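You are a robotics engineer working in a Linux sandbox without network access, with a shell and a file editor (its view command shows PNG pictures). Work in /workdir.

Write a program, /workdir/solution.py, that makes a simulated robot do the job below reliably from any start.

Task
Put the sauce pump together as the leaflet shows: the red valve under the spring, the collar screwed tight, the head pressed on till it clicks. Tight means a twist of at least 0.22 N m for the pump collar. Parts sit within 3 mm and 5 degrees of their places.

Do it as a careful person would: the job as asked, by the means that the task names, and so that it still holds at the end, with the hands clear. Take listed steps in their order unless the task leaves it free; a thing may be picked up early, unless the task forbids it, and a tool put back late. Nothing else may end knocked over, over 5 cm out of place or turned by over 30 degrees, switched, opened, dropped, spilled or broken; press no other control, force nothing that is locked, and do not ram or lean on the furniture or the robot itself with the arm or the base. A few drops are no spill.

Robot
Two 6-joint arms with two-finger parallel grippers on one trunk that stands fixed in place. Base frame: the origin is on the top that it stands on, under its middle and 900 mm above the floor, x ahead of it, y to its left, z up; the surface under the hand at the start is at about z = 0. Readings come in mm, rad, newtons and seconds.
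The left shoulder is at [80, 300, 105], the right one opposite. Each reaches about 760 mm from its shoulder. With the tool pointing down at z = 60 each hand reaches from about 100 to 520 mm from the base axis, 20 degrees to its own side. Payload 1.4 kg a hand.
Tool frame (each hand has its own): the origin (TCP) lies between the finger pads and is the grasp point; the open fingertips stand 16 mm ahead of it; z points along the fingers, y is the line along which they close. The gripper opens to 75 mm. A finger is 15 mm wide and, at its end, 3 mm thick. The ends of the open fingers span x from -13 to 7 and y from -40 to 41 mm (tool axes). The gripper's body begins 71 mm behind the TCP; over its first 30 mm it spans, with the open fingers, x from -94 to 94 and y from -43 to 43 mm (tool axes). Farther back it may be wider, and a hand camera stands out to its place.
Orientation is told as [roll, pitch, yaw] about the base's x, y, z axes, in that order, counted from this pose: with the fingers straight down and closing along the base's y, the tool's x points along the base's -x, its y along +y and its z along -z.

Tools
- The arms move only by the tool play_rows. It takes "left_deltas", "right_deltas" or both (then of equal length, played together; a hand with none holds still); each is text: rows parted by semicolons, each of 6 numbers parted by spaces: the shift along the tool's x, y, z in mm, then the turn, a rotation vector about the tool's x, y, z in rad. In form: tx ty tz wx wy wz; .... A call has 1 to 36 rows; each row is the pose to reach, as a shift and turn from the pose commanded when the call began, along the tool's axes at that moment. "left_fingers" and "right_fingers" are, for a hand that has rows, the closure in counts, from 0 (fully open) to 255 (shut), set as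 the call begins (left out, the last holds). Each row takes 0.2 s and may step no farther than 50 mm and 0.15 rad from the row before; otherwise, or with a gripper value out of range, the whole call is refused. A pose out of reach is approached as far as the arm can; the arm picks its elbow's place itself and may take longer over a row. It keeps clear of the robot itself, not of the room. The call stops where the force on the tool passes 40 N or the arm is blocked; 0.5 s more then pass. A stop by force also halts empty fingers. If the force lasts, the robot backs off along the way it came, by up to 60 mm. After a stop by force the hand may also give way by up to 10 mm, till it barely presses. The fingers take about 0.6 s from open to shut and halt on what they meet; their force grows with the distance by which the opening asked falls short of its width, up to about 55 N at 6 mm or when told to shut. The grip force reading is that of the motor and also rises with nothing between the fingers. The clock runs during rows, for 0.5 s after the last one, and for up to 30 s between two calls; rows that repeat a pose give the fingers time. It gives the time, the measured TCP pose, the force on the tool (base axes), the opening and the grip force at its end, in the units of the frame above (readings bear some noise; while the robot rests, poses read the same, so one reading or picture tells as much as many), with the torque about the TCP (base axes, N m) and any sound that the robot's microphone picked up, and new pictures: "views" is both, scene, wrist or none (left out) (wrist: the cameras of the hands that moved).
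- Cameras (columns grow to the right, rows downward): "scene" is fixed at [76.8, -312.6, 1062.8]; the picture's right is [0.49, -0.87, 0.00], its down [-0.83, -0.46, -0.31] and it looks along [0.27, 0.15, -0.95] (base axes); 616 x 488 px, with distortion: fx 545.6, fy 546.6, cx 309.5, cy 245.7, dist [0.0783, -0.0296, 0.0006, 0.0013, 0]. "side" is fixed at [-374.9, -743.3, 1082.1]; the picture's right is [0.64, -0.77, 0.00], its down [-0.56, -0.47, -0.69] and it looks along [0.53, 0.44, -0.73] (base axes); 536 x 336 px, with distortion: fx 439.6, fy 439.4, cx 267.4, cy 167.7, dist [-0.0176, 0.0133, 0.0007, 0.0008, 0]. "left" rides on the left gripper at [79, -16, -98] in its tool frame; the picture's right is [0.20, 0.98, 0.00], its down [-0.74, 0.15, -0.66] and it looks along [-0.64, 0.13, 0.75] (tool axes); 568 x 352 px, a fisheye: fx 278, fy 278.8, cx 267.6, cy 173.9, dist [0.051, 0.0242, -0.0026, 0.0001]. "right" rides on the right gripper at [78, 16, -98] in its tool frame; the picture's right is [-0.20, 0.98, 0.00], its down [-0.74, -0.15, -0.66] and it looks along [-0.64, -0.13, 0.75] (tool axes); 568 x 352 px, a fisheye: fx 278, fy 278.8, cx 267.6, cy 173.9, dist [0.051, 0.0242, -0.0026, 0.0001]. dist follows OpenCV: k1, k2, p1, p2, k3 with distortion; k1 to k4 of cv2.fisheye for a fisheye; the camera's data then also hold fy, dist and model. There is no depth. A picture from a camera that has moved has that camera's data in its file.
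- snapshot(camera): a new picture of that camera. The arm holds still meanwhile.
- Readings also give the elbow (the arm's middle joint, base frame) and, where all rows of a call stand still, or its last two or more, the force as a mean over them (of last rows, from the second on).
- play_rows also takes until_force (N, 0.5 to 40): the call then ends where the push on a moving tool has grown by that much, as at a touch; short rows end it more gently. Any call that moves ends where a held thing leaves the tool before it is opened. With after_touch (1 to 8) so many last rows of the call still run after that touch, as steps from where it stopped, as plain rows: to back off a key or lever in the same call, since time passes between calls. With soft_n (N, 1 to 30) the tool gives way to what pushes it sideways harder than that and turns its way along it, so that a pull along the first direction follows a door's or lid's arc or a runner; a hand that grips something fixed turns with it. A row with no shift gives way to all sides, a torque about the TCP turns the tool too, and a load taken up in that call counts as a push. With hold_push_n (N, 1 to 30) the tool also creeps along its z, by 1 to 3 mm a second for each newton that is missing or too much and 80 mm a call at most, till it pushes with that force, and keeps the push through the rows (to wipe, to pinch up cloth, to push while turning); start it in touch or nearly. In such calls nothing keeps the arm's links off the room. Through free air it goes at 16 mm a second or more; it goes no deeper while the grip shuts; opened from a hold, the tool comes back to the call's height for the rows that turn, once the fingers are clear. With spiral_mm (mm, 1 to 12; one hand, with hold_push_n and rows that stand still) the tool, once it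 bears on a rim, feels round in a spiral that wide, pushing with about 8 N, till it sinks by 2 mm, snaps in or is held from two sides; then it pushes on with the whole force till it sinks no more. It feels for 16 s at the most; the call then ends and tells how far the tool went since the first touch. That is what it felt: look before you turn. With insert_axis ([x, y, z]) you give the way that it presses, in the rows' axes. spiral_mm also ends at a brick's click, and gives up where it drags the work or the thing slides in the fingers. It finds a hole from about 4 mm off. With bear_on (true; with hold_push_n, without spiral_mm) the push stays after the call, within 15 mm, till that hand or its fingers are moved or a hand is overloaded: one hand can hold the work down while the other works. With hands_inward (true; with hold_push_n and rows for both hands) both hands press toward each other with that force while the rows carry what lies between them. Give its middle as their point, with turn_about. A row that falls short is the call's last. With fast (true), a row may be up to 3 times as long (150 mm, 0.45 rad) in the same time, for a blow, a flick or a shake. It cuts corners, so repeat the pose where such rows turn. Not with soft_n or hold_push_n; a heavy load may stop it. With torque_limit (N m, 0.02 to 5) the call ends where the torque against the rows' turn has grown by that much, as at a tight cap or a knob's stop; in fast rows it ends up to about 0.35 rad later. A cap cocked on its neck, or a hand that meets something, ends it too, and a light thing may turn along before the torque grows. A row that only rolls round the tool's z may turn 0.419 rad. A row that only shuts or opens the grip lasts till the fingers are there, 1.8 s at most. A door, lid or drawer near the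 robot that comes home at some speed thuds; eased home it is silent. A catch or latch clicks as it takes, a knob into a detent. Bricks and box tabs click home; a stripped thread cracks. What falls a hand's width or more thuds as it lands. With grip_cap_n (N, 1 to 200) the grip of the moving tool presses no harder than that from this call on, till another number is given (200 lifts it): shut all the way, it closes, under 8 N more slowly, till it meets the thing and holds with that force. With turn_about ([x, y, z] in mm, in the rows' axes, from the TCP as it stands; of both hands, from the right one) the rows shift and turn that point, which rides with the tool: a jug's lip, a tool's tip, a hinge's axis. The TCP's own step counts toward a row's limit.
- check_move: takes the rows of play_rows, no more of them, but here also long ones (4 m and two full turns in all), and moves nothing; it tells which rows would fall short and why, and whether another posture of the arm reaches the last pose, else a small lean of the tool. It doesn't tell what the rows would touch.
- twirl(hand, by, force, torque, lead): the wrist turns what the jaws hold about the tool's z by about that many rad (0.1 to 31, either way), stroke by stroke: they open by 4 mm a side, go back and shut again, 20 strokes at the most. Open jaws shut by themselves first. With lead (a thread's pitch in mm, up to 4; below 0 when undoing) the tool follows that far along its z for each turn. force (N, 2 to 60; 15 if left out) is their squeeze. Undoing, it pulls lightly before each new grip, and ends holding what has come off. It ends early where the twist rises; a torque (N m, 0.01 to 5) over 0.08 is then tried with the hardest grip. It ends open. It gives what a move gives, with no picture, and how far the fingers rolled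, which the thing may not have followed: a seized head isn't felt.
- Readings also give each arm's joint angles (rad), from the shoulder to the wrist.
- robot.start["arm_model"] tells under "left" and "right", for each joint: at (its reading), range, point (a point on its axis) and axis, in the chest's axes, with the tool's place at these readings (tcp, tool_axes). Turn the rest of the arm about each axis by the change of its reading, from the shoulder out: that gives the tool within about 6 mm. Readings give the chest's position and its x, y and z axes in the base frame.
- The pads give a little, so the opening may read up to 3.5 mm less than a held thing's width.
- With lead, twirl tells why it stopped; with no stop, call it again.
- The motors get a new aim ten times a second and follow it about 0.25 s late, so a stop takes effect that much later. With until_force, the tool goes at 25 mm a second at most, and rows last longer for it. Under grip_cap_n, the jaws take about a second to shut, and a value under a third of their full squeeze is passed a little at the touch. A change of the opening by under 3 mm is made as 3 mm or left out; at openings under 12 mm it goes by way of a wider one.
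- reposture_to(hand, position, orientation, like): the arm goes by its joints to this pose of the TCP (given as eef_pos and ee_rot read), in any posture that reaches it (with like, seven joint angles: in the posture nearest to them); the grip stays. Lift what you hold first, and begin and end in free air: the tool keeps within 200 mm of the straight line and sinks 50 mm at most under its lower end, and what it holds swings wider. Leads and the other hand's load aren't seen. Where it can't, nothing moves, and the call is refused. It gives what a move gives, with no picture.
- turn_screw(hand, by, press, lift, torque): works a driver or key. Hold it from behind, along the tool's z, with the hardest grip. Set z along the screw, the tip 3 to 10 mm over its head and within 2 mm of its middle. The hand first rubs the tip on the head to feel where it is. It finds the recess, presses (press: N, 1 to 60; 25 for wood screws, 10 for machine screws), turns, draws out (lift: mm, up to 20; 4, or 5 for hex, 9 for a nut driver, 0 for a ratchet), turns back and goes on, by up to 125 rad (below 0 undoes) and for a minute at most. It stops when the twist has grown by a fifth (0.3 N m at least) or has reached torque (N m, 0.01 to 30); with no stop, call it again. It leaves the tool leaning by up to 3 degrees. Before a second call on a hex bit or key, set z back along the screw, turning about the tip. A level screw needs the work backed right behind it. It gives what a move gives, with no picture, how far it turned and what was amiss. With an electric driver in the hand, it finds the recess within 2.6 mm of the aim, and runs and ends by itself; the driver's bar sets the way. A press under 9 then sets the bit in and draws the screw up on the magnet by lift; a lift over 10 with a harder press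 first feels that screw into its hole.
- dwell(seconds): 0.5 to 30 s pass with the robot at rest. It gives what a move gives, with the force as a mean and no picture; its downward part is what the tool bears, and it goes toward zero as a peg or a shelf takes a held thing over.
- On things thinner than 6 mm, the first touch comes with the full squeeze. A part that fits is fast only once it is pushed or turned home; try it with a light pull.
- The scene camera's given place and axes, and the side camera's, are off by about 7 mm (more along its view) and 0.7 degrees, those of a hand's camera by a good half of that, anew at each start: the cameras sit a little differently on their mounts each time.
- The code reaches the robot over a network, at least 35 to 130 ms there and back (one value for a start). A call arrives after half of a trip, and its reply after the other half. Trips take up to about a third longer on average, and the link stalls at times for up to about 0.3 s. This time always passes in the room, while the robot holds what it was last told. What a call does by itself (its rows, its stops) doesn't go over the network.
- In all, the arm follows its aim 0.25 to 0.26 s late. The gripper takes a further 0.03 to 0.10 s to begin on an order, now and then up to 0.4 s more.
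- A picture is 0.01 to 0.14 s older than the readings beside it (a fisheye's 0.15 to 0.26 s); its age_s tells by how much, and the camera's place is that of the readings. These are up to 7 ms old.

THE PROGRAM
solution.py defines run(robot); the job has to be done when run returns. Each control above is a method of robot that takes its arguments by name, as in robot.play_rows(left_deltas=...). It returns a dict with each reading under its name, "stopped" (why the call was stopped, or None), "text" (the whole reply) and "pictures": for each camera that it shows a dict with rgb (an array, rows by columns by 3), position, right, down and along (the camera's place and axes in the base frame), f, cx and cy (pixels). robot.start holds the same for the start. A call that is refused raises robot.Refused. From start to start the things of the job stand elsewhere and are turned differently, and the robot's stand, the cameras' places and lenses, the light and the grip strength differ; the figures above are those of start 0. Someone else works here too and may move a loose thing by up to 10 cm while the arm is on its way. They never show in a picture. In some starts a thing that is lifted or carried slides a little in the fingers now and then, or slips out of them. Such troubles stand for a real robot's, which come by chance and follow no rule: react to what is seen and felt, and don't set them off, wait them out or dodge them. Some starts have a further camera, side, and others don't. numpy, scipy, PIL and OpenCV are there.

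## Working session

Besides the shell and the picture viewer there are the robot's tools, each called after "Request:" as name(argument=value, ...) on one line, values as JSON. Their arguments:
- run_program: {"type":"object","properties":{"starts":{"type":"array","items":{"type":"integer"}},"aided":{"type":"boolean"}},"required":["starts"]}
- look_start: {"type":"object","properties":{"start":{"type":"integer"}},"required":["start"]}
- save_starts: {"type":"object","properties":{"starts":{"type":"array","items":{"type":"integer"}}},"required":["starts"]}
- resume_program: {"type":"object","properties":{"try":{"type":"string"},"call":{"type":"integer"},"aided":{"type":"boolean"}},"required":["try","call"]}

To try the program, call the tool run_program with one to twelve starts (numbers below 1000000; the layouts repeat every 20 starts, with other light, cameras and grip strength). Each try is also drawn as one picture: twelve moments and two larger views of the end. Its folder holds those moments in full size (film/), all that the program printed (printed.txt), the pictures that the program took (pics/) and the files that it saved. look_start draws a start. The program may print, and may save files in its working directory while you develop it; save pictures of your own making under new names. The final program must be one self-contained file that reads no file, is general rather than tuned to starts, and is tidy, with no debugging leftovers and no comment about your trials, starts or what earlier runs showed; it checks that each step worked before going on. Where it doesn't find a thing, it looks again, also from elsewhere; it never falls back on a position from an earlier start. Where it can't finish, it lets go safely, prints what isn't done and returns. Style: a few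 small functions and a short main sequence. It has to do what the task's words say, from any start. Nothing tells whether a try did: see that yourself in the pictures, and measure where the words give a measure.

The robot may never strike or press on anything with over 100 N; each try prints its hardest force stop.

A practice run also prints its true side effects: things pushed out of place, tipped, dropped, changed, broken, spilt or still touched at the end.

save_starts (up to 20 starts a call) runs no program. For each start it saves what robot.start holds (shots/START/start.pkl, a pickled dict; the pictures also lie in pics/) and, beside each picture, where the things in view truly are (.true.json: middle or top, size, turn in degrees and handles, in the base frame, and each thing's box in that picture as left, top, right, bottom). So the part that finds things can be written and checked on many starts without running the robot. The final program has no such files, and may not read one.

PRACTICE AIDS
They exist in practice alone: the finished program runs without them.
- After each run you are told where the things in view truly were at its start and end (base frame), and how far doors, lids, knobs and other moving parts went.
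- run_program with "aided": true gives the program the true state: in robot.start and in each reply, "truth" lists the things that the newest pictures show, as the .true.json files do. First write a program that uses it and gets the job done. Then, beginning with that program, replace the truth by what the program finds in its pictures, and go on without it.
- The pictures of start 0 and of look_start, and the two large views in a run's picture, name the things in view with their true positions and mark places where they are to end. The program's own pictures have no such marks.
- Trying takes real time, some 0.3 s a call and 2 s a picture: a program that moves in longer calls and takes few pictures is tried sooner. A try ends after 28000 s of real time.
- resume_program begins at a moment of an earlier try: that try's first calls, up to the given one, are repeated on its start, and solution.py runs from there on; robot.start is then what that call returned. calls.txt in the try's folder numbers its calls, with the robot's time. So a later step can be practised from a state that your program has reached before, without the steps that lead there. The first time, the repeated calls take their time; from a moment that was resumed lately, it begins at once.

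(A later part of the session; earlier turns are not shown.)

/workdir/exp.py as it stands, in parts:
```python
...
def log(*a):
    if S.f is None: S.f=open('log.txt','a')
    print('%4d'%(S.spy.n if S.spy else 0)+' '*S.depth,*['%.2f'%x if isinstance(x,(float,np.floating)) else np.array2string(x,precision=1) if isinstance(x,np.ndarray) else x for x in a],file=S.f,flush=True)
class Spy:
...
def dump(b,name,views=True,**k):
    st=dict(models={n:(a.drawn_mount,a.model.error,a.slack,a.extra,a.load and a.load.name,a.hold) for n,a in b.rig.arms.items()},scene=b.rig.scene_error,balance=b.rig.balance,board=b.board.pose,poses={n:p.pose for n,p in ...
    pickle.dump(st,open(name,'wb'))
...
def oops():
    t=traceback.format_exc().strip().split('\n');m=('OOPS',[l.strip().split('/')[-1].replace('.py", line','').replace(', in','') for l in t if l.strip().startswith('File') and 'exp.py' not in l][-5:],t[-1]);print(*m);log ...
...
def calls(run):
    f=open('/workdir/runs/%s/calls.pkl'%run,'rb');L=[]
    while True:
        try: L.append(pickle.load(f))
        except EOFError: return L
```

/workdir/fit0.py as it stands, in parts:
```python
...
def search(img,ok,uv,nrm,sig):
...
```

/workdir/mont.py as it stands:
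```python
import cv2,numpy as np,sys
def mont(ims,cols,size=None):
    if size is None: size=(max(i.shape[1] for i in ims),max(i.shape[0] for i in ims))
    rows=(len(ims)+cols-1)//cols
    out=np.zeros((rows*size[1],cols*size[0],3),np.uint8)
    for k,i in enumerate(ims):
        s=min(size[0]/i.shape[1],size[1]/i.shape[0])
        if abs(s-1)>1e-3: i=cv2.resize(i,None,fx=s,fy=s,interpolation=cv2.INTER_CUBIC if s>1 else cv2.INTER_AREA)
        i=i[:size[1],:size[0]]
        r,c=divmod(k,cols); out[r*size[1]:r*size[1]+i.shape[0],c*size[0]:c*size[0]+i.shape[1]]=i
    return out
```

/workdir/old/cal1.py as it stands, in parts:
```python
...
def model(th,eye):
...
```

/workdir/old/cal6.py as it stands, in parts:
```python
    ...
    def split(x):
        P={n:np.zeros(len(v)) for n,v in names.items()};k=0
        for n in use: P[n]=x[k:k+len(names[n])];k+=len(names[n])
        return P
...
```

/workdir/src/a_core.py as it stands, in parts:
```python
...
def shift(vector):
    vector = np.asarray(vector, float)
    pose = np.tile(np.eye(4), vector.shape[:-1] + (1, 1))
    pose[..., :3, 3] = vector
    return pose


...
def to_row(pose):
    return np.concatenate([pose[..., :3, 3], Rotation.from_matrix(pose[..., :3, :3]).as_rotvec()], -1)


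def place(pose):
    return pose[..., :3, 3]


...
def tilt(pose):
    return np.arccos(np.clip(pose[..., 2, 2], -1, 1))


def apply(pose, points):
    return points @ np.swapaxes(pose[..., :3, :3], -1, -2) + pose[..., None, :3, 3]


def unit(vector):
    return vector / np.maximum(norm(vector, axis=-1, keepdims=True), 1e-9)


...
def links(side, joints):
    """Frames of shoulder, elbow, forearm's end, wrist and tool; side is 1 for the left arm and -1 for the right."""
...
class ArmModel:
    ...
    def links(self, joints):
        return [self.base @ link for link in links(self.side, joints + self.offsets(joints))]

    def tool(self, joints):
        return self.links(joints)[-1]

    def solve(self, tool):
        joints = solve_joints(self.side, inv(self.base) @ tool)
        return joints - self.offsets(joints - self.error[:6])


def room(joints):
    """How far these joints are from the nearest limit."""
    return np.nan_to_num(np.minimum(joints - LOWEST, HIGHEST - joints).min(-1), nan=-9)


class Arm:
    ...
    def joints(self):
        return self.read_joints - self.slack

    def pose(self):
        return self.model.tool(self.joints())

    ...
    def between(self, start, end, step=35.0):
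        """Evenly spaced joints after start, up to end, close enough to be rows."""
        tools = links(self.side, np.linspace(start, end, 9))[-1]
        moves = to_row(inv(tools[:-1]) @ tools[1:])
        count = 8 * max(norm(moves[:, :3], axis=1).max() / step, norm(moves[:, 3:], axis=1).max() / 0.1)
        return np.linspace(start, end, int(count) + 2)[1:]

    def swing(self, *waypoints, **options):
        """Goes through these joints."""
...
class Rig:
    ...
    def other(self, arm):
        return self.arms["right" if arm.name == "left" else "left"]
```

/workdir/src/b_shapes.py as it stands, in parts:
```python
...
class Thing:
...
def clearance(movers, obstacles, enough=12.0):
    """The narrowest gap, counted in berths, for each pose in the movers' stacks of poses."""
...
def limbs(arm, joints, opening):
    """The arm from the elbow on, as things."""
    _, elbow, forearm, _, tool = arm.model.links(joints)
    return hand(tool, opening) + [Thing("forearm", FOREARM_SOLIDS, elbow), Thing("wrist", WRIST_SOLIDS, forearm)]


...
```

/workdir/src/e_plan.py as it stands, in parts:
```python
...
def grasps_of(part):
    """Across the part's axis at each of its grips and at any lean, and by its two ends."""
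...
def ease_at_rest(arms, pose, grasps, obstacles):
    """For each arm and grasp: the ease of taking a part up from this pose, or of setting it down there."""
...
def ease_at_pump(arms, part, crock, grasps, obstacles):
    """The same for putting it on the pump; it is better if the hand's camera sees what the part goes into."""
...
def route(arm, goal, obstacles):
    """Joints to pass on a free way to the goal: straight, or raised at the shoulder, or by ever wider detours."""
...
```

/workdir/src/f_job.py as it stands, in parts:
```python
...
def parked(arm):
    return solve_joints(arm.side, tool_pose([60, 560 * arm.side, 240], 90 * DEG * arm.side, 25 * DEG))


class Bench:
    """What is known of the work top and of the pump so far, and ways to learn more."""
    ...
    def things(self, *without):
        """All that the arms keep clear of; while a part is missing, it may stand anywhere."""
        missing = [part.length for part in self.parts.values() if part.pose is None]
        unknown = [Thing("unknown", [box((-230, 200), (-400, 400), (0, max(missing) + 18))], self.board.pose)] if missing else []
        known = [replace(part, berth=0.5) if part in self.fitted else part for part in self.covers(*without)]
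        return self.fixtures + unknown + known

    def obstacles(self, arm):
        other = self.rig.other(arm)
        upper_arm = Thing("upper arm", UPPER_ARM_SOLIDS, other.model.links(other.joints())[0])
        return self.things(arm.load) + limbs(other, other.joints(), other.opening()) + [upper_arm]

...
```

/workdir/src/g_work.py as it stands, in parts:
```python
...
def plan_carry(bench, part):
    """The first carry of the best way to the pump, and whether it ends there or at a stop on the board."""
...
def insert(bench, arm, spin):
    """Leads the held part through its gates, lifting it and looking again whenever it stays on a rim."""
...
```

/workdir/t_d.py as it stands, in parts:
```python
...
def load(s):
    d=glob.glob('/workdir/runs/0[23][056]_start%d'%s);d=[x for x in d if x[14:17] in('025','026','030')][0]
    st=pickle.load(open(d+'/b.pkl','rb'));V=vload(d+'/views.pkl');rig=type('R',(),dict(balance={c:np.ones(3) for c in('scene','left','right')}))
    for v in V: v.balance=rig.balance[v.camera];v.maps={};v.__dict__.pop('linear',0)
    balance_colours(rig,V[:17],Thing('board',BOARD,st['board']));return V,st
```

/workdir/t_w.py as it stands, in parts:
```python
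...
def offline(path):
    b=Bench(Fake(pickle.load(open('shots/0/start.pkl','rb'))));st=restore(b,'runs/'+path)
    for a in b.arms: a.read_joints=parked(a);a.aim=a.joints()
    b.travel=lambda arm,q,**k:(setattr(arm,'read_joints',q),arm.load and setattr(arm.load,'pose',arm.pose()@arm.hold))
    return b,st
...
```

```bash
cd /workdir; cat > solution.py <<'E'
import sys;sys.path.insert(0,'/workdir')
from exp import *
def run(robot):
    b=Bench(Spy(robot));R=b.rig.robot;rng=np.random.default_rng(1);out=[]
    try:
        for f in ('042_start133/s0162','042_start126/s0759','042_start139/s0628','042_start123/s0134'):
            d=pickle.load(open('/workdir/runs/%s.pkl'%f,'rb'));v=d['views'][0];a=b.rig.arms[v['camera']];o=b.rig.other(a)
            for x in b.arms: x.swing(parked(x)+[0,-.3,0,0,0,0])
            for x in (a,o):
                q=v['joints'][x.name];x.swing(q+[0,-.35,0,0,0,0],q)
            obs=limbs(o,o.joints(),75)+[Thing('u',UPPER_ARM_SOLIDS,o.model.links(o.joints())[0])]
            log(f,'off',abs(a.joints()-v['joints'][a.name]).max(),abs(o.joints()-v['joints'][o.name]).max())
            to=unit(o.at(-60*Z)-a.at(-60*Z))
            for k in range(8):
                dd=-Z if k==0 else unit(to+.5*rng.normal(size=3))
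                T=shift(np.outer(np.arange(1,31)*5,dd))@a.pose();Q=a.model.solve(T)
                rows=';'.join(' '.join('%.3f'%x for x in r) for r in to_row(inv(a.pose())@T))
                r=R.check_move(**{a.name+'_deltas':rows});ok=~np.isnan(Q).any(1)
                pts=[apply(m.pose,s.skin) for m in limbs(a,Q[ok],75) for s in m.solids];P=np.concatenate(pts,1)
                O=np.vstack([apply(m.pose,s.skin) for m in obs for s in m.solids]);from scipy.spatial import cKDTree
                g=cKDTree(O).query(P)[0].min(1)
                log(k,dd,'gap',g[::3].round().tolist(),'room',(room(Q)[::6]/DEG).round().tolist(),r['text'][:260] );out.append((f,k,Q,o.joints(),r['text']))
        pickle.dump(out,open('probe.pkl','wb'));log(list(r))
    except BaseException: oops()
E
```

```text
(no output)
```

Request:
run_program(starts=[126], aided=true)

```text
start 126: the program ran to its end; ended at 136 s after 57 calls; force stops 0; side effects: none; picture: runs/044_start126/film.png
truly, at the start (base frame, mm): sauce crock middle [395.0, -165.0, 62.0], turned 13.0 degrees; crock lid middle [288.0, -9.0, 25.0], turned 91.0 degrees; pump barrel middle [386.0, -1.0, 60.0], turned -67.0 degrees; foot valve middle [451.0, -43.0, 20.0], turned 90.0 degrees; return spring middle [243.0, -307.0, 35.0], turned 166.0 degrees; pump plunger middle [410.0, -295.0, 60.0], turned -90.0 degrees; portion ring middle [457.0, -352.0, 18.0], turned -88.0 degrees; portion ring middle [235.0, -369.0, 18.0], turned 18.0 degrees; pump collar middle [300.0, -355.0, 25.0], turned 33.0 degrees; pump head middle [305.0, -457.0, 24.0], turned 10.0 degrees; cup of grounds middle [370.0, 330.0, 33.0], turned -90.0 degrees; roasted bean jar middle [410.0, 200.0, 50.0], turned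 -90.0 degrees; pump drying board middle [335.0, -170.0, 14.0], turned -90.0 degrees; probe thermometer middle [249.0, 293.0, 9.0], turned -100.0 degrees; print key middle [593.0, -310.0, 79.0], slid to -0.0 (shut 0.0, open 3.0); label printer middle [610.0, -270.0, 51.0], turned -90.0 degrees
truly, at the end (base frame, mm): sauce crock middle [395.0, -165.0, 62.0], turned 13.0 degrees; crock lid middle [288.0, -9.0, 25.0], turned 91.0 degrees; pump barrel middle [386.0, -1.0, 60.0], turned -67.0 degrees; foot valve middle [451.0, -43.0, 20.0], turned 90.0 degrees; return spring middle [243.0, -307.0, 35.0], turned 166.0 degrees; pump plunger middle [410.0, -295.0, 60.0], turned -90.0 degrees; portion ring middle [457.0, -352.0, 18.0], turned -88.0 degrees; portion ring middle [235.0, -369.0, 18.0], turned 18.0 degrees; pump collar middle [300.0, -355.0, 25.0], turned 33.0 degrees; pump head middle [305.0, -457.0, 24.0], turned 10.0 degrees; pump drying board middle [335.0, -170.0, 14.0], turned -90.0 degrees; sauce pump leaflet middle [615.0, 28.0, 133.0], turned -92.0 degrees; print key middle [593.0, -310.0, 79.0], slid to -0.0 (shut 0.0, open 3.0); roasted bean jar middle [410.0, 200.0, 50.0], turned -90.0 degrees; label printer cover middle [661.0, -270.0, 91.0], turned to -0.0 degrees (shut 0.0, open 95.0); label printer middle [610.0, -270.0, 51.0], turned -90.0 degrees
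truly, parts that move: print key slides from 0 (shut) to 3 (open) mm: -0 at the start, -0 to -0 on the way, -0 at the end; label printer cover turns from 0 (shut) to 95 (open) degrees: -0 at the start, -0 to -0 on the way, -0 at the end; grinder crank turns from 0 (shut) to 360 (open) degrees: -0 at the start, -0 to -0 on the way, -0 at the end
```

```bash
cd /workdir; cat runs/044_start126/log.txt | sed "s/'//g; s/  */ /g; s/\.0//g" | cut -c1-330
```

```text
 6 042_start133/s0162 off 04 02
 7 0 [-0. -0. -1.] gap [14, 12, 13, 14, 21, 22, 30, 36, 35, 38] room [12, 14, 14, 14, 14] left hand would fall short: row 10, 11, 12, 13, 14, 15, 16, 17, 18, 19, 20, 21, 22, 23, 24, 25, 26, 27, 28, 29, 30 (row 10: the arm would meet the other arm; short by 8 mm and 0 rad; no clear posture reaches the last pose from here; it does
 8 1 [ 0.2 -1. -0.1] gap [11, 2, 1, 2, 1, 1, 0, 1, 0, 1] room [10, 9, 7, 4, -2] left hand would fall short: row 9, 10, 11, 12, 13, 14, 15, 16, 17, 18, 19, 20, 21, 22, 23, 24, 25, 26, 27, 28, 29, 30 (row 9: the arm would meet the other arm; short by 6 mm and 0 rad; no clear posture reaches the last pose from here; it does with th
 9 2 [-0.8 -0.6 0. ] gap [13, 6, 2, 1, 1, 1, 2, 2, 1, 2] room [10, 6, 2, -2, -6] left hand would fall short: row 22, 23, 24, 25, 26, 27, 28, 29, 30 (row 22: joint 4 at its end (1 is at the shoulder); short by 6 mm and 0 rad; no clear posture reaches the last pose from here; it does with the tool turned by [-0.14, -0.209, -07] ra
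 10 3 [-0.4 -0.9 -0. ] gap [11, 1, 2, 1, 1, 1, 1, 1, 0, 0] room [10, 7, 4, -0, -6] left hand would fall short: row 11, 12, 13, 14, 15, 16, 17, 18, 19, 20, 21, 22, 23, 24, 25, 26, 27, 28, 29, 30 (row 11: the arm would meet the other arm; short by 3 mm and 0 rad; no clear posture reaches the last pose from here)
 11 4 [ 0.1 -1. 0.1] gap [11, 2, 1, 0, 1, 1, 1, 1, 1] room [10, 8, 4, -1, -14] left hand would fall short: row 9, 10, 11, 12, 13, 14, 15, 16, 17, 18, 19, 20, 21, 22, 23, 24, 25, 26, 27, 28, 29, 30 (row 9: the arm would meet the other arm; short by 6 mm and 0 rad; no clear posture reaches the last pose from here)
 12 5 [-0.3 -0.9 -0.4] gap [11, 2, 2, 1, 1, 0, 1, 0, 0, 1] room [10, 10, 10, 9, 7] left hand would fall short: row 12, 13, 14, 15, 16, 17, 18, 19, 20, 21, 22, 23, 24, 25, 26, 27, 28, 29, 30 (row 12: the arm would meet the other arm; short by 3 mm and 0 rad; no clear posture reaches the last pose from here; it does with the tool 
 13 6 [ 0.3 -0.9 -0.3] gap [11, 1, 1, 1, 0, 0, 1, 0, 0, 0] room [11, 12, 12, 11, 10] left hand would fall short: row 10, 11, 12, 13, 14, 15, 16, 17, 18, 19, 20, 21, 22, 23, 24, 25, 26, 27, 28, 29, 30 (row 10: the arm would meet the other arm; short by 6 mm and 0 rad; no clear posture reaches the last pose from here)
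 14 7 [-0.4 -0.9 -0.2] gap [11, 2, 1, 0, 1, 0, 0, 0, 0, 0] room [10, 8, 6, 3, -1] left hand would fall short: row 11, 12, 13, 14, 15, 16, 17, 18, 19, 20, 21, 22, 23, 24, 25, 26, 27, 28, 29, 30 (row 11: the arm would meet the other arm; short by 4 mm and 0 rad; no clear posture reaches the last pose from here; it does with the to
 22 042_start126/s0759 off 01 0.12
 23 0 [-0. -0. -1.] gap [51, 55, 58, 60, 65, 70, 74, 78, 81, 85] room [13, 13, 13, 13, 13] right hand would fall short: row 1, 2, 3, 4, 5, 6, 7, 8, 9, 10, 11, 12, 13, 14, 15, 16, 17, 18, 19, 20, 21, 22, 23, 24, 25, 26, 27, 28, 29, 30 (row 1: the arm would meet the other arm; short by 5 mm and 0 rad; another posture of the arm re
 24 1 [-0.1 0.9 0.5] gap [47, 39, 30, 19, 10, 7, 1, 0, 1] room [13, 8, 1, -7, -20] right hand would fall short: row 1, 2, 3, 4, 5, 6, 7, 8, 9, 10, 11, 12, 13, 14, 15, 16, 17, 18, 19, 20, 21, 22, 23, 24, 25, 26, 27, 28, 29, 30 (row 1: the arm would meet the other arm; short by 5 mm and 0 rad; no clear posture reaches the last pos
 25 2 [-1. -0. 0.2] gap [53, 65, 73, 81, 89, 98, 103, 108, 112, 117] room [13, 11, 6, -0, -6] right hand would fall short: row 1, 2, 3, 4, 21, 22, 23, 24, 25, 26, 27, 28, 29, 30 (row 1: the arm would meet the other arm; short by 5 mm and 0 rad; no clear posture reaches the last pose from here; it does with the tool turned by [0.
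 26 3 [-0.2 0.9 0.4] gap [48, 41, 32, 22, 13, 8, 5, 2, 2, 1] room [14, 9, 2, -6, -15] right hand would fall short: row 1, 2, 3, 4, 5, 6, 7, 8, 9, 10, 11, 12, 13, 14, 15, 16, 17, 18, 19, 20, 21, 22, 23, 24, 25, 26, 27, 28, 29, 30 (row 1: the arm would meet the other arm; short by 5 mm and 0 rad; no clear posture reaches the last 
 27 4 [0.9 0.4 0.1] gap [44, 31, 21, 15, 7, 5, 13, 21, 24, 25] room [12, 10, 8, 6, 5] every row is in reach
 28 5 [0.6 0.7 0.4] gap [45, 30, 17, 6, 0, 2, 1, 1] room [13, 11, 6, -1, -516] right hand would fall short: row 1, 2, 3, 4, 5, 6, 7, 8, 9, 10, 11, 12, 13, 14, 15, 16, 17, 18, 19, 20, 21, 22, 23, 24, 25, 26, 27, 28, 29, 30 (row 1: the arm would meet the other arm; short by 5 mm and 0 rad; no clear posture reaches the last pose fr
 29 6 [-0.6 0.2 0.8] gap [50, 56, 57, 59, 59, 56, 57, 57, 57, 61] room [13, 7, -2, -11, -20] right hand would fall short: row 1, 2, 3, 4, 5, 6, 7, 8, 9, 10, 11, 12, 13, 14, 15, 16, 17, 18, 19, 20, 21, 22, 23, 24, 25, 26, 27, 28, 29, 30 (row 1: the arm would meet the other arm; short by 5 mm and 0 rad; no clear posture reaches th
 30 7 [-0. 1. -0.] gap [47, 38, 26, 14, 2, 2, 1, 1, 1, 1] room [13, 12, 8, 4, -1] right hand would fall short: row 1, 2, 3, 4, 5, 6, 7, 8, 9, 10, 11, 12, 13, 14, 15, 16, 17, 18, 19, 20, 21, 22, 23, 24, 25, 26, 27, 28, 29, 30 (row 1: the arm would meet the other arm; short by 5 mm and 0 rad; no clear posture reaches the last pose
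 35 042_start139/s0628 off 01 01
 36 0 [-0. -0. -1.] gap [40, 40, 44, 44, 47, 49, 46, 45, 46, 49] room [17, 24, 31, 38, 45] every row is in reach
 37 1 [-0.2 -1. 0. ] gap [35, 22, 10, 2, 1, 1, 1, 1, 0, 0] room [16, 15, 14, 11, 8] left hand would fall short: row 20, 21, 22, 23, 24, 25, 26, 27, 28, 29, 30 (row 20: the arm would meet the other arm; short by 7 mm and 0 rad; no clear posture reaches the last pose from here; it does with the tool turned by [-07, -0.489, 0.175] 
 38 2 [-0.2 -1. -0.2] gap [35, 22, 10, 4, 1, 1, 1, 0, 1, 0] room [16, 17, 17, 17, 16] left hand would fall short: row 15, 16, 17, 18, 19, 20, 21, 22, 23, 24, 25, 26, 27, 28, 29, 30 (row 15: the arm would meet the other arm; short by 8 mm and 0 rad; no clear posture reaches the last pose from here; it does with the tool turned by
 39 3 [ 0. -0.9 0.4] gap [36, 26, 16, 7, 1, 1, 1] room [15, 11, 6, -4, -516] left hand would fall short: row 19, 20, 21, 22, 23, 24, 25, 26, 27, 28, 29, 30 (row 19: joint 4 at its end (1 is at the shoulder); short by 6 mm and 0 rad; no clear posture reaches the last pose from here; it does with the tool turned by [-0.489, 0, -0.
 40 4 [-0.8 -0.6 -0.2] gap [35, 21, 6, 1, 2, 2, 1, 1, 1, 0] room [16, 17, 18, 18, 19] every row is in reach
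 41 5 [ 0.1 -0.9 0.3] gap [36, 27, 18, 10, 2, 3, 1] room [16, 12, 7, -1, -516] left hand would fall short: row 20, 21, 22, 23, 24, 25, 26, 27, 28, 29, 30 (row 20: joint 4 at its end (1 is at the shoulder); short by 6 mm and 0 rad; no clear posture reaches the last pose from here; it does with the tool turned by [-0.244, 0, -087]
 42 6 [-0.2 -1. -0.1] gap [35, 23, 11, 3, 1, 1, 1, 1, 1, 1] room [16, 16, 15, 13, 10] left hand would fall short: row 17, 18, 19, 20, 21, 22, 23, 24, 25, 26, 27, 28, 29, 30 (row 17: the arm would meet the other arm; short by 6 mm and 0 rad; no clear posture reaches the last pose from here; it does with the tool turned by [-0.297
 43 7 [-0.3 -0.9 -0.4] gap [35, 24, 13, 6, 2, 2, 1, 0, 1, 1] room [17, 19, 22, 24, 26] left hand would fall short: row 12, 13, 14, 15, 16, 17, 18, 19, 20, 21, 22, 23, 24, 25, 26, 27, 28, 29, 30 (row 12: the arm would meet the other arm; short by 4 mm and 0 rad; no clear posture reaches the last pose from here; it does with the t
 49 042_start123/s0134 off 02 0.35
 50 0 [-0. -0. -1.] gap [61, 62, 62, 63, 65, 71, 79, 81, 82, 85] room [7, 7, 7, 7, 7] every row is in reach
 51 1 [-0.6 0.8 -0. ] gap [58, 51, 43, 36, 33, 28, 18, 11, 4, 1] room [8, 7, 4, 0, -3] right hand would fall short: row 1, 2, 3, 4, 5, 6, 7, 8, 9, 10, 11, 12, 13, 14, 15, 16, 17, 18, 19, 20, 21, 22, 23, 24, 25, 26, 27, 28, 29, 30 (row 1: the arm would meet the other arm; short by 5 mm and 0 rad; no clear posture reaches the last
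 52 2 [-0.1 0.9 -0.4] gap [57, 45, 33, 21, 12, 12, 3, 3, 2, 1] room [8, 12, 13, 13, 13] right hand would fall short: row 1, 2, 3, 4, 5, 6, 7, 8, 9, 10, 11, 12, 13, 14, 15, 16, 17, 18, 19, 20, 21, 22, 23, 24, 25, 26, 27, 28, 29, 30 (row 1: the arm would meet the other arm; short by 5 mm and 0 rad; no clear posture reaches the las
 53 3 [-0.1 1. 0. ] gap [57, 43, 30, 16, 4, 1, 1, 2, 1, 1] room [8, 8, 5, 1, -3] right hand would fall short: row 1, 2, 3, 4, 5, 6, 7, 8, 9, 10, 11, 12, 13, 14, 15, 16, 17, 18, 19, 20, 21, 22, 23, 24, 25, 26, 27, 28, 29, 30 (row 1: the arm would meet the other arm; short by 5 mm and 0 rad; no clear posture reaches the last pose 
 54 4 [-0.4 0.9 0.2] gap [58, 48, 38, 28, 19, 17, 7, 3, 3, 0] room [8, 6, 1, -4, -10] right hand would fall short: row 1, 2, 3, 4, 5, 6, 7, 8, 9, 10, 11, 12, 13, 14, 15, 16, 17, 18, 19, 20, 21, 22, 23, 24, 25, 26, 27, 28, 29, 30 (row 1: the arm would meet the other arm; short by 5 mm and 0 rad; no clear posture reaches the last 
 55 5 [ 0.2 0.8 -0.6] gap [57, 45, 33, 21, 9, 4, 2, 2, 1, 1] room [8, 10, 12, 14, 15] right hand would fall short: row 1, 2, 3, 4, 5, 6, 7, 8, 9, 10, 11, 12, 13, 14, 15, 16, 17, 18, 19, 20, 21, 22, 23, 24, 25, 26, 27, 28, 29, 30 (row 1: the arm would meet the other arm; short by 5 mm and 0 rad; no clear posture reaches the last 
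 56 6 [-0.3 0.7 0.6] gap [58, 50, 41, 34, 34, 19, 5, 2, 2, 1] room [8, 3, -4, -12, -23] right hand would fall short: row 1, 2, 3, 4, 5, 6, 7, 8, 9, 10, 11, 12, 13, 14, 15, 16, 17, 18, 19, 20, 21, 22, 23, 24, 25, 26, 27, 28, 29, 30 (row 1: the arm would meet the other arm; short by 5 mm and 0 rad; no clear posture reaches the las
 57 7 [-0.4 0.3 -0.9] gap [61, 59, 58, 58, 61, 67, 69, 68, 67, 67] room [8, 11, 15, 19, 22] every row is in reach
 57 [stopped, text, every row is in reach, truth, pictures]
```

```bash
cd /workdir; cat > t_cap.py <<'E'
from exp import *
import re
P=pickle.load(open('runs/044_start126/probe.pkl','rb'))
def skel(side,q):
    s,e,f,w,t=links(side,q);return np.stack([place(s),place(e),place(f),place(w),place(t@shift([-44,0,-100])),place(t@shift([0,0,-60])),place(t),place(t@shift([79,0,-98]))],-2)
SEG=[(0,1),(1,2),(2,3),(3,4),(4,5),(5,6),(7,7)];N='upper fore wr1 wr2 palm fing cam'.split()
def dist(A,B):
    u=np.linspace(0,1,25)[:,None];a=np.array([A[i]+u*(A[j]-A[i]) for i,j in SEG]);b=np.array([B[i]+u*(B[j]-B[i]) for i,j in SEG])
    return norm(a[:,None,:,None]-b[None,:,None],axis=-1).min((2,3))
D=[];L=[]
for f,k,Q,o,t in P:
    side=1 if f[9:12] in('133','139') else -1
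    m=re.search(r'short: row ([\d, ]+) \(row (\d+): ([^;]*)',t);first=int(m[2])-1 if m else 30;arm=bool(m) and 'other' in m[3]
    for i in range(min(first+arm,30)):
        if np.isnan(Q[i]).any(): break
        d=dist(skel(side,Q[i]),skel(-side,o));D.append(d);L.append(i==first)
        if i==first:
            ij=np.dstack(np.unravel_index(np.argsort(d.ravel()),d.shape))[0][:4];print(f[9:12],k,first,[(N[a],N[b],int(d[a,b])) for a,b in ij])
D,L=np.array(D),np.array(L);print('min over ok rows');print(N);print(np.minimum(D[~L].min(0),D[~L].min(0).T).round())
E
python t_cap.py
```

```text
133 0 9 [('fing', 'fing', 96), ('palm', 'fing', 98), ('wr2', 'fing', 119), ('cam', 'fing', 139)]
133 1 8 [('fing', 'fing', 58), ('palm', 'fing', 79), ('palm', 'palm', 101), ('fing', 'palm', 102)]
133 3 10 [('fing', 'fing', 48), ('palm', 'fing', 85), ('fing', 'palm', 91), ('palm', 'palm', 97)]
133 4 8 [('fing', 'fing', 56), ('palm', 'fing', 84), ('fing', 'palm', 100), ('palm', 'palm', 102)]
133 5 11 [('fing', 'fing', 46), ('palm', 'fing', 71), ('fing', 'palm', 90), ('palm', 'palm', 91)]
133 6 9 [('fing', 'fing', 54), ('palm', 'fing', 68), ('wr2', 'fing', 94), ('palm', 'palm', 95)]
133 7 10 [('fing', 'fing', 46), ('palm', 'fing', 79), ('fing', 'palm', 91), ('palm', 'palm', 95)]
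126 0 0 [('wr2', 'fing', 132), ('wr1', 'fing', 133), ('palm', 'fing', 142), ('fore', 'fing', 170)]
126 1 0 [('wr2', 'fing', 128), ('wr1', 'fing', 130), ('palm', 'fing', 136), ('fing', 'fing', 165)]
126 2 0 [('wr2', 'fing', 134), ('wr1', 'fing', 136), ('palm', 'fing', 142), ('fing', 'fing', 169)]
126 3 0 [('wr2', 'fing', 129), ('wr1', 'fing', 130), ('palm', 'fing', 136), ('fing', 'fing', 165)]
126 5 0 [('wr2', 'fing', 127), ('wr1', 'fing', 129), ('palm', 'fing', 136), ('fing', 'fing', 166)]
126 6 0 [('wr2', 'fing', 132), ('wr1', 'fing', 134), ('palm', 'fing', 139), ('fing', 'fing', 168)]
126 7 0 [('wr2', 'fing', 128), ('wr1', 'fing', 129), ('palm', 'fing', 136), ('fing', 'fing', 165)]
139 1 19 [('fing', 'fing', 25), ('palm', 'fing', 35), ('palm', 'palm', 73), ('fing', 'palm', 76)]
139 2 14 [('fing', 'fing', 49), ('palm', 'fing', 53), ('wr2', 'fing', 78), ('palm', 'palm', 96)]
139 6 16 [('fing', 'fing', 40), ('palm', 'fing', 46), ('wr2', 'fing', 82), ('palm', 'palm', 88)]
139 7 11 [('palm', 'fing', 70), ('fing', 'fing', 70), ('wr2', 'fing', 81), ('wr2', 'palm', 113)]
123 1 0 [('wr2', 'fing', 123), ('palm', 'fing', 128), ('wr1', 'fing', 128), ('fing', 'fing', 153)]
123 2 0 [('wr2', 'fing', 122), ('wr1', 'fing', 126), ('palm', 'fing', 127), ('fing', 'fing', 154)]
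123 3 0 [('wr2', 'fing', 122), ('wr1', 'fing', 126), ('palm', 'fing', 126), ('fing', 'fing', 153)]
123 4 0 [('wr2', 'fing', 123), ('palm', 'fing', 127), ('wr1', 'fing', 127), ('fing', 'fing', 153)]
123 5 0 [('wr2', 'fing', 122), ('wr1', 'fing', 126), ('palm', 'fing', 128), ('fing', 'fing', 155)]
123 6 0 [('wr2', 'fing', 123), ('palm', 'fing', 127), ('wr1', 'fing', 128), ('fing', 'fing', 153)]
min over ok rows
['upper', 'fore', 'wr1', 'wr2', 'palm', 'fing', 'cam']
[[435. 370. 328. 301. 289. 238. 328.]
 [370. 205. 184. 145. 145. 126. 151.]
 [328. 184. 156. 126. 125.  85. 150.]
 [301. 145. 126.  88.  77.  71. 104.]
 [289. 145. 125.  77.  77.  40. 104.]
 [238. 126.  85.  71.  40.  30. 106.]
 [328. 151. 150. 104. 104. 106. 173.]]
```

```bash
cd /workdir; cat t_p.py t_w.py; grep "located\|label" runs/042_start128/log.txt | head -12 | cut -c1-120; cat > t_x.py <<'E'
from exp import *
from t_w import offline
b=offline('runs/042_start139/b0664_secondring.pkl')
st=pickle.load(open('runs/042_start139/b0664_secondring.pkl','rb'))
print({n:(q/DEG).round() for n,q in st['views'][-1]['joints'].items()})
print({n:(place(p.pose).round(),round(yaw(p.pose)/DEG)) for n,p in b.parts.items()})
for f in sorted(glob.glob('runs/042_start139/b0*.pkl')): print(f[-20:],round(yaw(pickle.load(open(f,'rb'))['poses']['crock'])/DEG+90,1),end=';')
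E
python t_x.py
```

```text
# offline: find all parts in stored views of 20..39 (cached), then plan all carries
from t_col import *
from t_f import pick,err
from multiprocessing import Pool
ORDER=['crock','lid','barrel','collar','head','first ring','second ring','valve','spring']
def bench_of(s):
    V,st=load(s);b=Bench(Fake(pickle.load(open('shots/%d/start.pkl'%(s%20),'rb'))));b.board=Thing('board',BOARD,st['board']);b.fixtures=fixtures(b.board)
    for n,a in b.rig.arms.items():
        m=st['models'][n];a.drawn_mount=m[0];a.model=ArmModel(a.side,m[0],m[1]);a.read_joints=parked(a)
    f='v/poses%d.pkl'%s
    if not os.path.exists(f):
        V=pick(V,s);b.parts['plunger'].pose=b.board.pose@shift(PLUNGER_SOCKET);sc={}
        for n in ORDER:
            r=find(V,b.parts[n],b.board,b.covers());b.parts[n].pose,sc[n]=r[0]
        pickle.dump(({n:p.pose for n,p in b.parts.items()},sc),open(f,'wb'))
    P,sc=pickle.load(open(f,'rb'))
    for n,p in P.items(): b.parts[n].pose=p
    g=gauge(st);bad=[]
    for n in ORDER:
        p=b.parts[n];e=min((err(p,p.pose,t,g) for t in(st['truth']['rings'] if 'ring' in n.split() else [tru(st,n)])),key=lambda e:norm(e[0]))
        if norm(e[0])>6 or abs(e[1])>8: bad.append('%s(%.2f) %.0fmm %.0fdeg'%(n,sc[n],norm(e[0]),e[1]))
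    return b,bad
def one(s):
    b,bad=bench_of(s);out=[]
    for p in list(b.parts.values())[1:]:
        t0=time.process_time();txt=''
        try:
            for k in range(3):
                c,ok=plan_carry(b,p);txt+='%s%.0f/%.0f%s'%(c.arm.name[0],c.score,np.arccos(-c.tool[2,2])/DEG,'' if ok else '>%.0f>'%(tilt(c.end)/DEG))
                if ok: break
                p.pose=c.end if tilt(c.end)>1 else resting(p,shift(place(c.end))@turn(Z,yaw(c.end)),b.board)
        except Trouble as e: txt+='FAIL t%.0f'%(tilt(p.pose)/DEG)
        out.append('%s %s%s'%(p.name[:3],txt,' (%.0fs)'%(time.process_time()-t0) if time.process_time()-t0>6 else ''));p.pose=b.crock.pose@shift(p.seat*Z);b.fitted.append(p)
    print(s,'; '.join(out),bad or '',flush=True)
if __name__=='__main__': Pool(2).map(one,eval(sys.argv[1]),1)
from exp import *
S.spy=type('',(),dict(n=0,truth={},last={}))();S.f=sys.stdout
def offline(path):
    b=Bench(Fake(pickle.load(open('shots/0/start.pkl','rb'))));st=restore(b,'runs/'+path)
    for a in b.arms: a.read_joints=parked(a);a.aim=a.joints()
    b.travel=lambda arm,q,**k:(setattr(arm,'read_joints',q),arm.load and setattr(arm.load,'pose',arm.pose()@arm.hold))
    return b,st
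if __name__=='__main__':
  for f in sys.argv[1:]:
    b,st=offline(f[5:]);arm=[a for a in b.arms if a.load][0];part=arm.load
    b.travel(arm,arm.model.solve(b.crock.pose@st['spin']@shift(arrival(part)*Z)@inv(arm.hold)));t0=time.time()
    o=b.rig.other(arm);t=place(b.crock.pose@shift(part.mouth*Z));watch(b,arm,part.mouth)
    e=[place(a.pose()@a.model.mount)-t for a in(arm,o)];c=inv(o.pose()@o.model.mount)@shift(t)
    print(f[5:],part.name,arm.name,'dist %.0f down %.0f angle %.0f'%(norm(e[1]),np.arcsin(unit(e[1])[2])/DEG,np.arccos(unit(e[0][:2])@unit(e[1][:2]))/DEG),'img %.0f %.0f'%tuple(np.arctan2(c[:2,3],c[2,3])/DEG),'%.1fs'%(time.time()-t0))
  53 located crock [ 318. -239.   64.] t0 y75 err [0.  1.1 1.7] T t0 y165
  53 located lid [240.  18.  28.] t0 y147 err [0.2 0.2 3.1] T t0 y147
  53 located barrel [ 515. -236.   16.] t90 y-23 err [ 0.  -0.8 -0.3] T t88 y-111
  57 located collar [ 359. -490.   26.] t0 y90 err [-1.5 -0.2  1.4] T t0 y-154
  57 located head [ 284. -461.   26.] t0 y-172 err [-1.5  0.3  2.5] T t0 y-172
  57 located first ring [ 419. -279.   18.] t0 y90 err [-0.  -0.1  0.5] T t0 y-107
  61 located second ring [ 481. -517.   11.] t90 y-168 err [-0.6 -1.2 -0.7] T t90 y-82
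  61 located valve [ 382. -143.   21.] t0 y90 err [0.3 0.2 1.1] T t0 y10
  61 located spring [ 244. -356.   38.] t0 y90 err [-0.9  2.   2.6] T t0 y2
  61 label [ 318. -239.   64.] t0 y165 err [0.  1.1 1.7] T t0 y165
 124   located barrel [ 513. -235.   16.] t89 y12 err [-1.5  0.3 -0.2] T t88 y-111
 147   located barrel [ 514. -235.   15.] t89 y17 err [-0.8 -0.1 -1. ] T t88 y-111Traceback (most recent call last):
  File "/workdir/t_x.py", line 3, in <module>
    b=offline('runs/042_start139/b0664_secondring.pkl')
  File "/workdir/t_w.py", line 4, in offline
    b=Bench(Fake(pickle.load(open('shots/0/start.pkl','rb'))));st=restore(b,'runs/'+path)
                                                                  ~~~~~~~^^^^^^^^^^^^^^^^
  File "/workdir/exp.py", line 57, in restore
    st=pickle.load(open(name,'rb'))
                   ~~~~^^^^^^^^^^^
FileNotFoundError: [Errno 2] No such file or directory: 'runs/runs/042_start139/b0664_secondring.pkl'
```

```bash
cd /workdir; cat > t_x.py <<'E'
from exp import *
from t_w import offline
b,st=offline('042_start139/b0664_secondring.pkl')
J=st['views'][-1]['joints'];print({n:(q/DEG).round() for n,q in J.items()})
for f in sorted(glob.glob('runs/042_start139/b0*.pkl')): print(f[18:-4],round(yaw(pickle.load(open(f,'rb'))['poses']['crock'])/DEG+90,1),end=';')
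print(open('runs/042_start139/calls.txt').read().split('\n')[658:668])
a=b.rig.arms['left'];o=b.rig.arms['right'];a.read_joints=J['left'];o.read_joints=J['right']
p=b.parts['second ring'];c,_=plan_carry(b,p)
for arm,goal in((o,parked(o)),(a,a.model.solve(c.start@c.tool@shift(-55*Z)))):
    W=route(arm,goal,b.obstacles(arm));Q=np.vstack([arm.between(x,y) for x,y in zip([arm.joints()]+W,W)]);print(arm.name,len(W),len(Q))
    for q in Q[:14]: print(arm.at(PINCH,q).round(),{t.name:round(float(clearance(limbs(arm,q[None],75),[replace(t,berth=1)],60.)[0])) for t in b.obstacles(arm) if clearance(limbs(arm,q[None],75),[replace(t,berth=1)],60.)[0]<30})
    arm.read_joints=goal
E
python t_x.py; python - <<'E'
import cv2,glob
from mont import mont
f=sorted(glob.glob('runs/042_start128/pics/*'));f=[x for x in f if x.endswith('png')];print(len(f),f[-30:-20])
E
```

```text
{'left': array([53., -5., 90., 69., 91.,  3.]), 'right': array([ 33., -31., 144.,   8.,  55.,  83.])}
b0058_lid 158.9;b0066_insert 158.9;b0093_barrel 158.9;b0104_insert 158.9;b0161_press 158.9;b0180_valve 158.9;b0189_insert 158.9;b0220_spring 158.9;b0227_insert 158.9;b0301_insert 158.9;b0366_push_again 158.9;b0388_plunger 158.9;b0394_insert 158.9;b0439_collar 158.9;b0446_insert 158.9;b0527_screw 159.4;b0610_firstring 159.4;b0617_insert 159.4;b0664_secondring 159.4;b0699_insert 142.2;b0739_head 142.2;b0749_insert 142.2;b0797_push_again 142.2;b0820_push_again 142.2;['659 1330.8 s play_rows', '660 1332.6 s play_rows', '661 1334.6 s play_rows', '662 1337.9 s play_rows', '663 1338.2 s snapshot', '664 1338.6 s snapshot', '665 1346.1 s play_rows', '666 1349.0 s play_rows', '667 1350.3 s play_rows', '668 1351.6 s play_rows']
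right 1 25
[263. -43. 189.] {}
[288. -64. 189.] {}
[311. -87. 190.] {}
[ 331. -113.  190.] {}
[ 348. -140.  190.] {}
[ 362. -170.  191.] {}
[ 373. -201.  191.] {}
[ 380. -233.  192.] {}
[ 383. -266.  193.] {}
[ 383. -298.  194.] {}
[ 379. -331.  195.] {}
[ 372. -362.  196.] {}
[ 361. -393.  198.] {}
[ 347. -422.  199.] {}
left 3 15
[242.  62. 234.] {}
[236.  71. 256.] {}
[228.  81. 277.] {}
[249.  72. 268.] {}
[270.  65. 258.] {}
[293.  59. 246.] {'plunger': 23}
[316.  55. 233.] {'plunger': 20}
[340.  53. 218.] {'plunger': 27}
[364.  53. 202.] {}
[388.  55. 185.] {}
[412.  59. 166.] {}
[435.  65. 146.] {}
[457.  72. 125.] {}
[457.  72.  99.] {}
73 ['runs/042_start128/pics/129_scene.png', 'runs/042_start128/pics/131_left.png', 'runs/042_start128/pics/133_left.png', 'runs/042_start128/pics/140_right.png', 'runs/042_start128/pics/142_right.png', 'runs/042_start128/pics/144_right.png', 'runs/042_start128/pics/146_right.png', 'runs/042_start128/pics/149_right.png', 'runs/042_start128/pics/152_right.png', 'runs/042_start128/pics/157_scene.png']
```

```bash
cd /workdir; cat > t_x.py <<'E'
from exp import *
from t_w import offline
for run in('042_start128/b0097_barrel.pkl',):
    b,st=offline(run);p=b.parts['barrel'];print(p.pose.round(2),b.crock.pose[:3,3],b.board.pose[:3,3])
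    g=grasps_of(p);T=b.things(p)
    e=ease_at_rest(b.arms,p.pose,g,T)+g.merits;print('rest',np.isfinite(e).sum((1,2)))
    for a,s,k in zip(*np.nonzero(np.isfinite(e))): print(a,s,'h',place(g.tools[s,k]@shift(PINCH))[2].round(),'lean',((np.pi-tilt(g.tools[s,k]))/DEG).round(),'camup',g.tools[s,k,2,0]>0,e[a,s,k].round(1),end=' | ')
    e2=ease_at_pump(b.arms,p,b.crock.pose,g,T)+g.merits
    for a in(0,1): print('\npump',a,[(int(place(g.tools[0,k]@shift(PINCH))[2].round()),int(((np.pi-tilt(g.tools[0,k]))/DEG).round()*np.sign(g.tools[0,k,2,0]))) for k in np.nonzero(np.isfinite(e2[a]).any(0))[0]])
E
python t_x.py; python - <<'E'
import cv2,glob
from mont import mont
f=sorted(glob.glob('runs/042_start128/pics/*.png'));f=[x for x in f if 'scene' in x]
I=[cv2.imread(f[-2])]+[cv2.imread('runs/042_start128/pics/%s.png'%n) for n in('144_right','146_right','142_right')]
cv2.imwrite('v/a.jpg',mont(I,2,(600,400)))
E
```

```text
[[  -0.01    0.39    0.92  470.84]
 [  -0.02    0.92   -0.39 -216.99]
 [  -1.     -0.02    0.     15.73]
 [   0.      0.      0.      1.  ]] [ 318.03 -238.91   13.68] [ 333.98 -220.88   -0.  ]
rest [0 0]

pump 0 [(95, -55), (95, -65), (95, -75), (95, -85), (50, -75), (50, -85), (32, -65), (32, -75), (32, -85)]

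pump 1 [(95, 65), (95, 55), (95, 45), (95, 35), (95, -25), (95, -35), (95, -45), (95, -55), (95, -65), (95, -75), (95, -85), (68, 65), (68, 55), (68, 45), (50, 65), (50, 55), (50, 45), (50, 35), (50, 25), (50, 15), (50, -75), (50, -85), (32, 65), (32, 55), (32, 45), (32, 35), (32, 25), (32, -65), (32, -75), (32, -85)]
```

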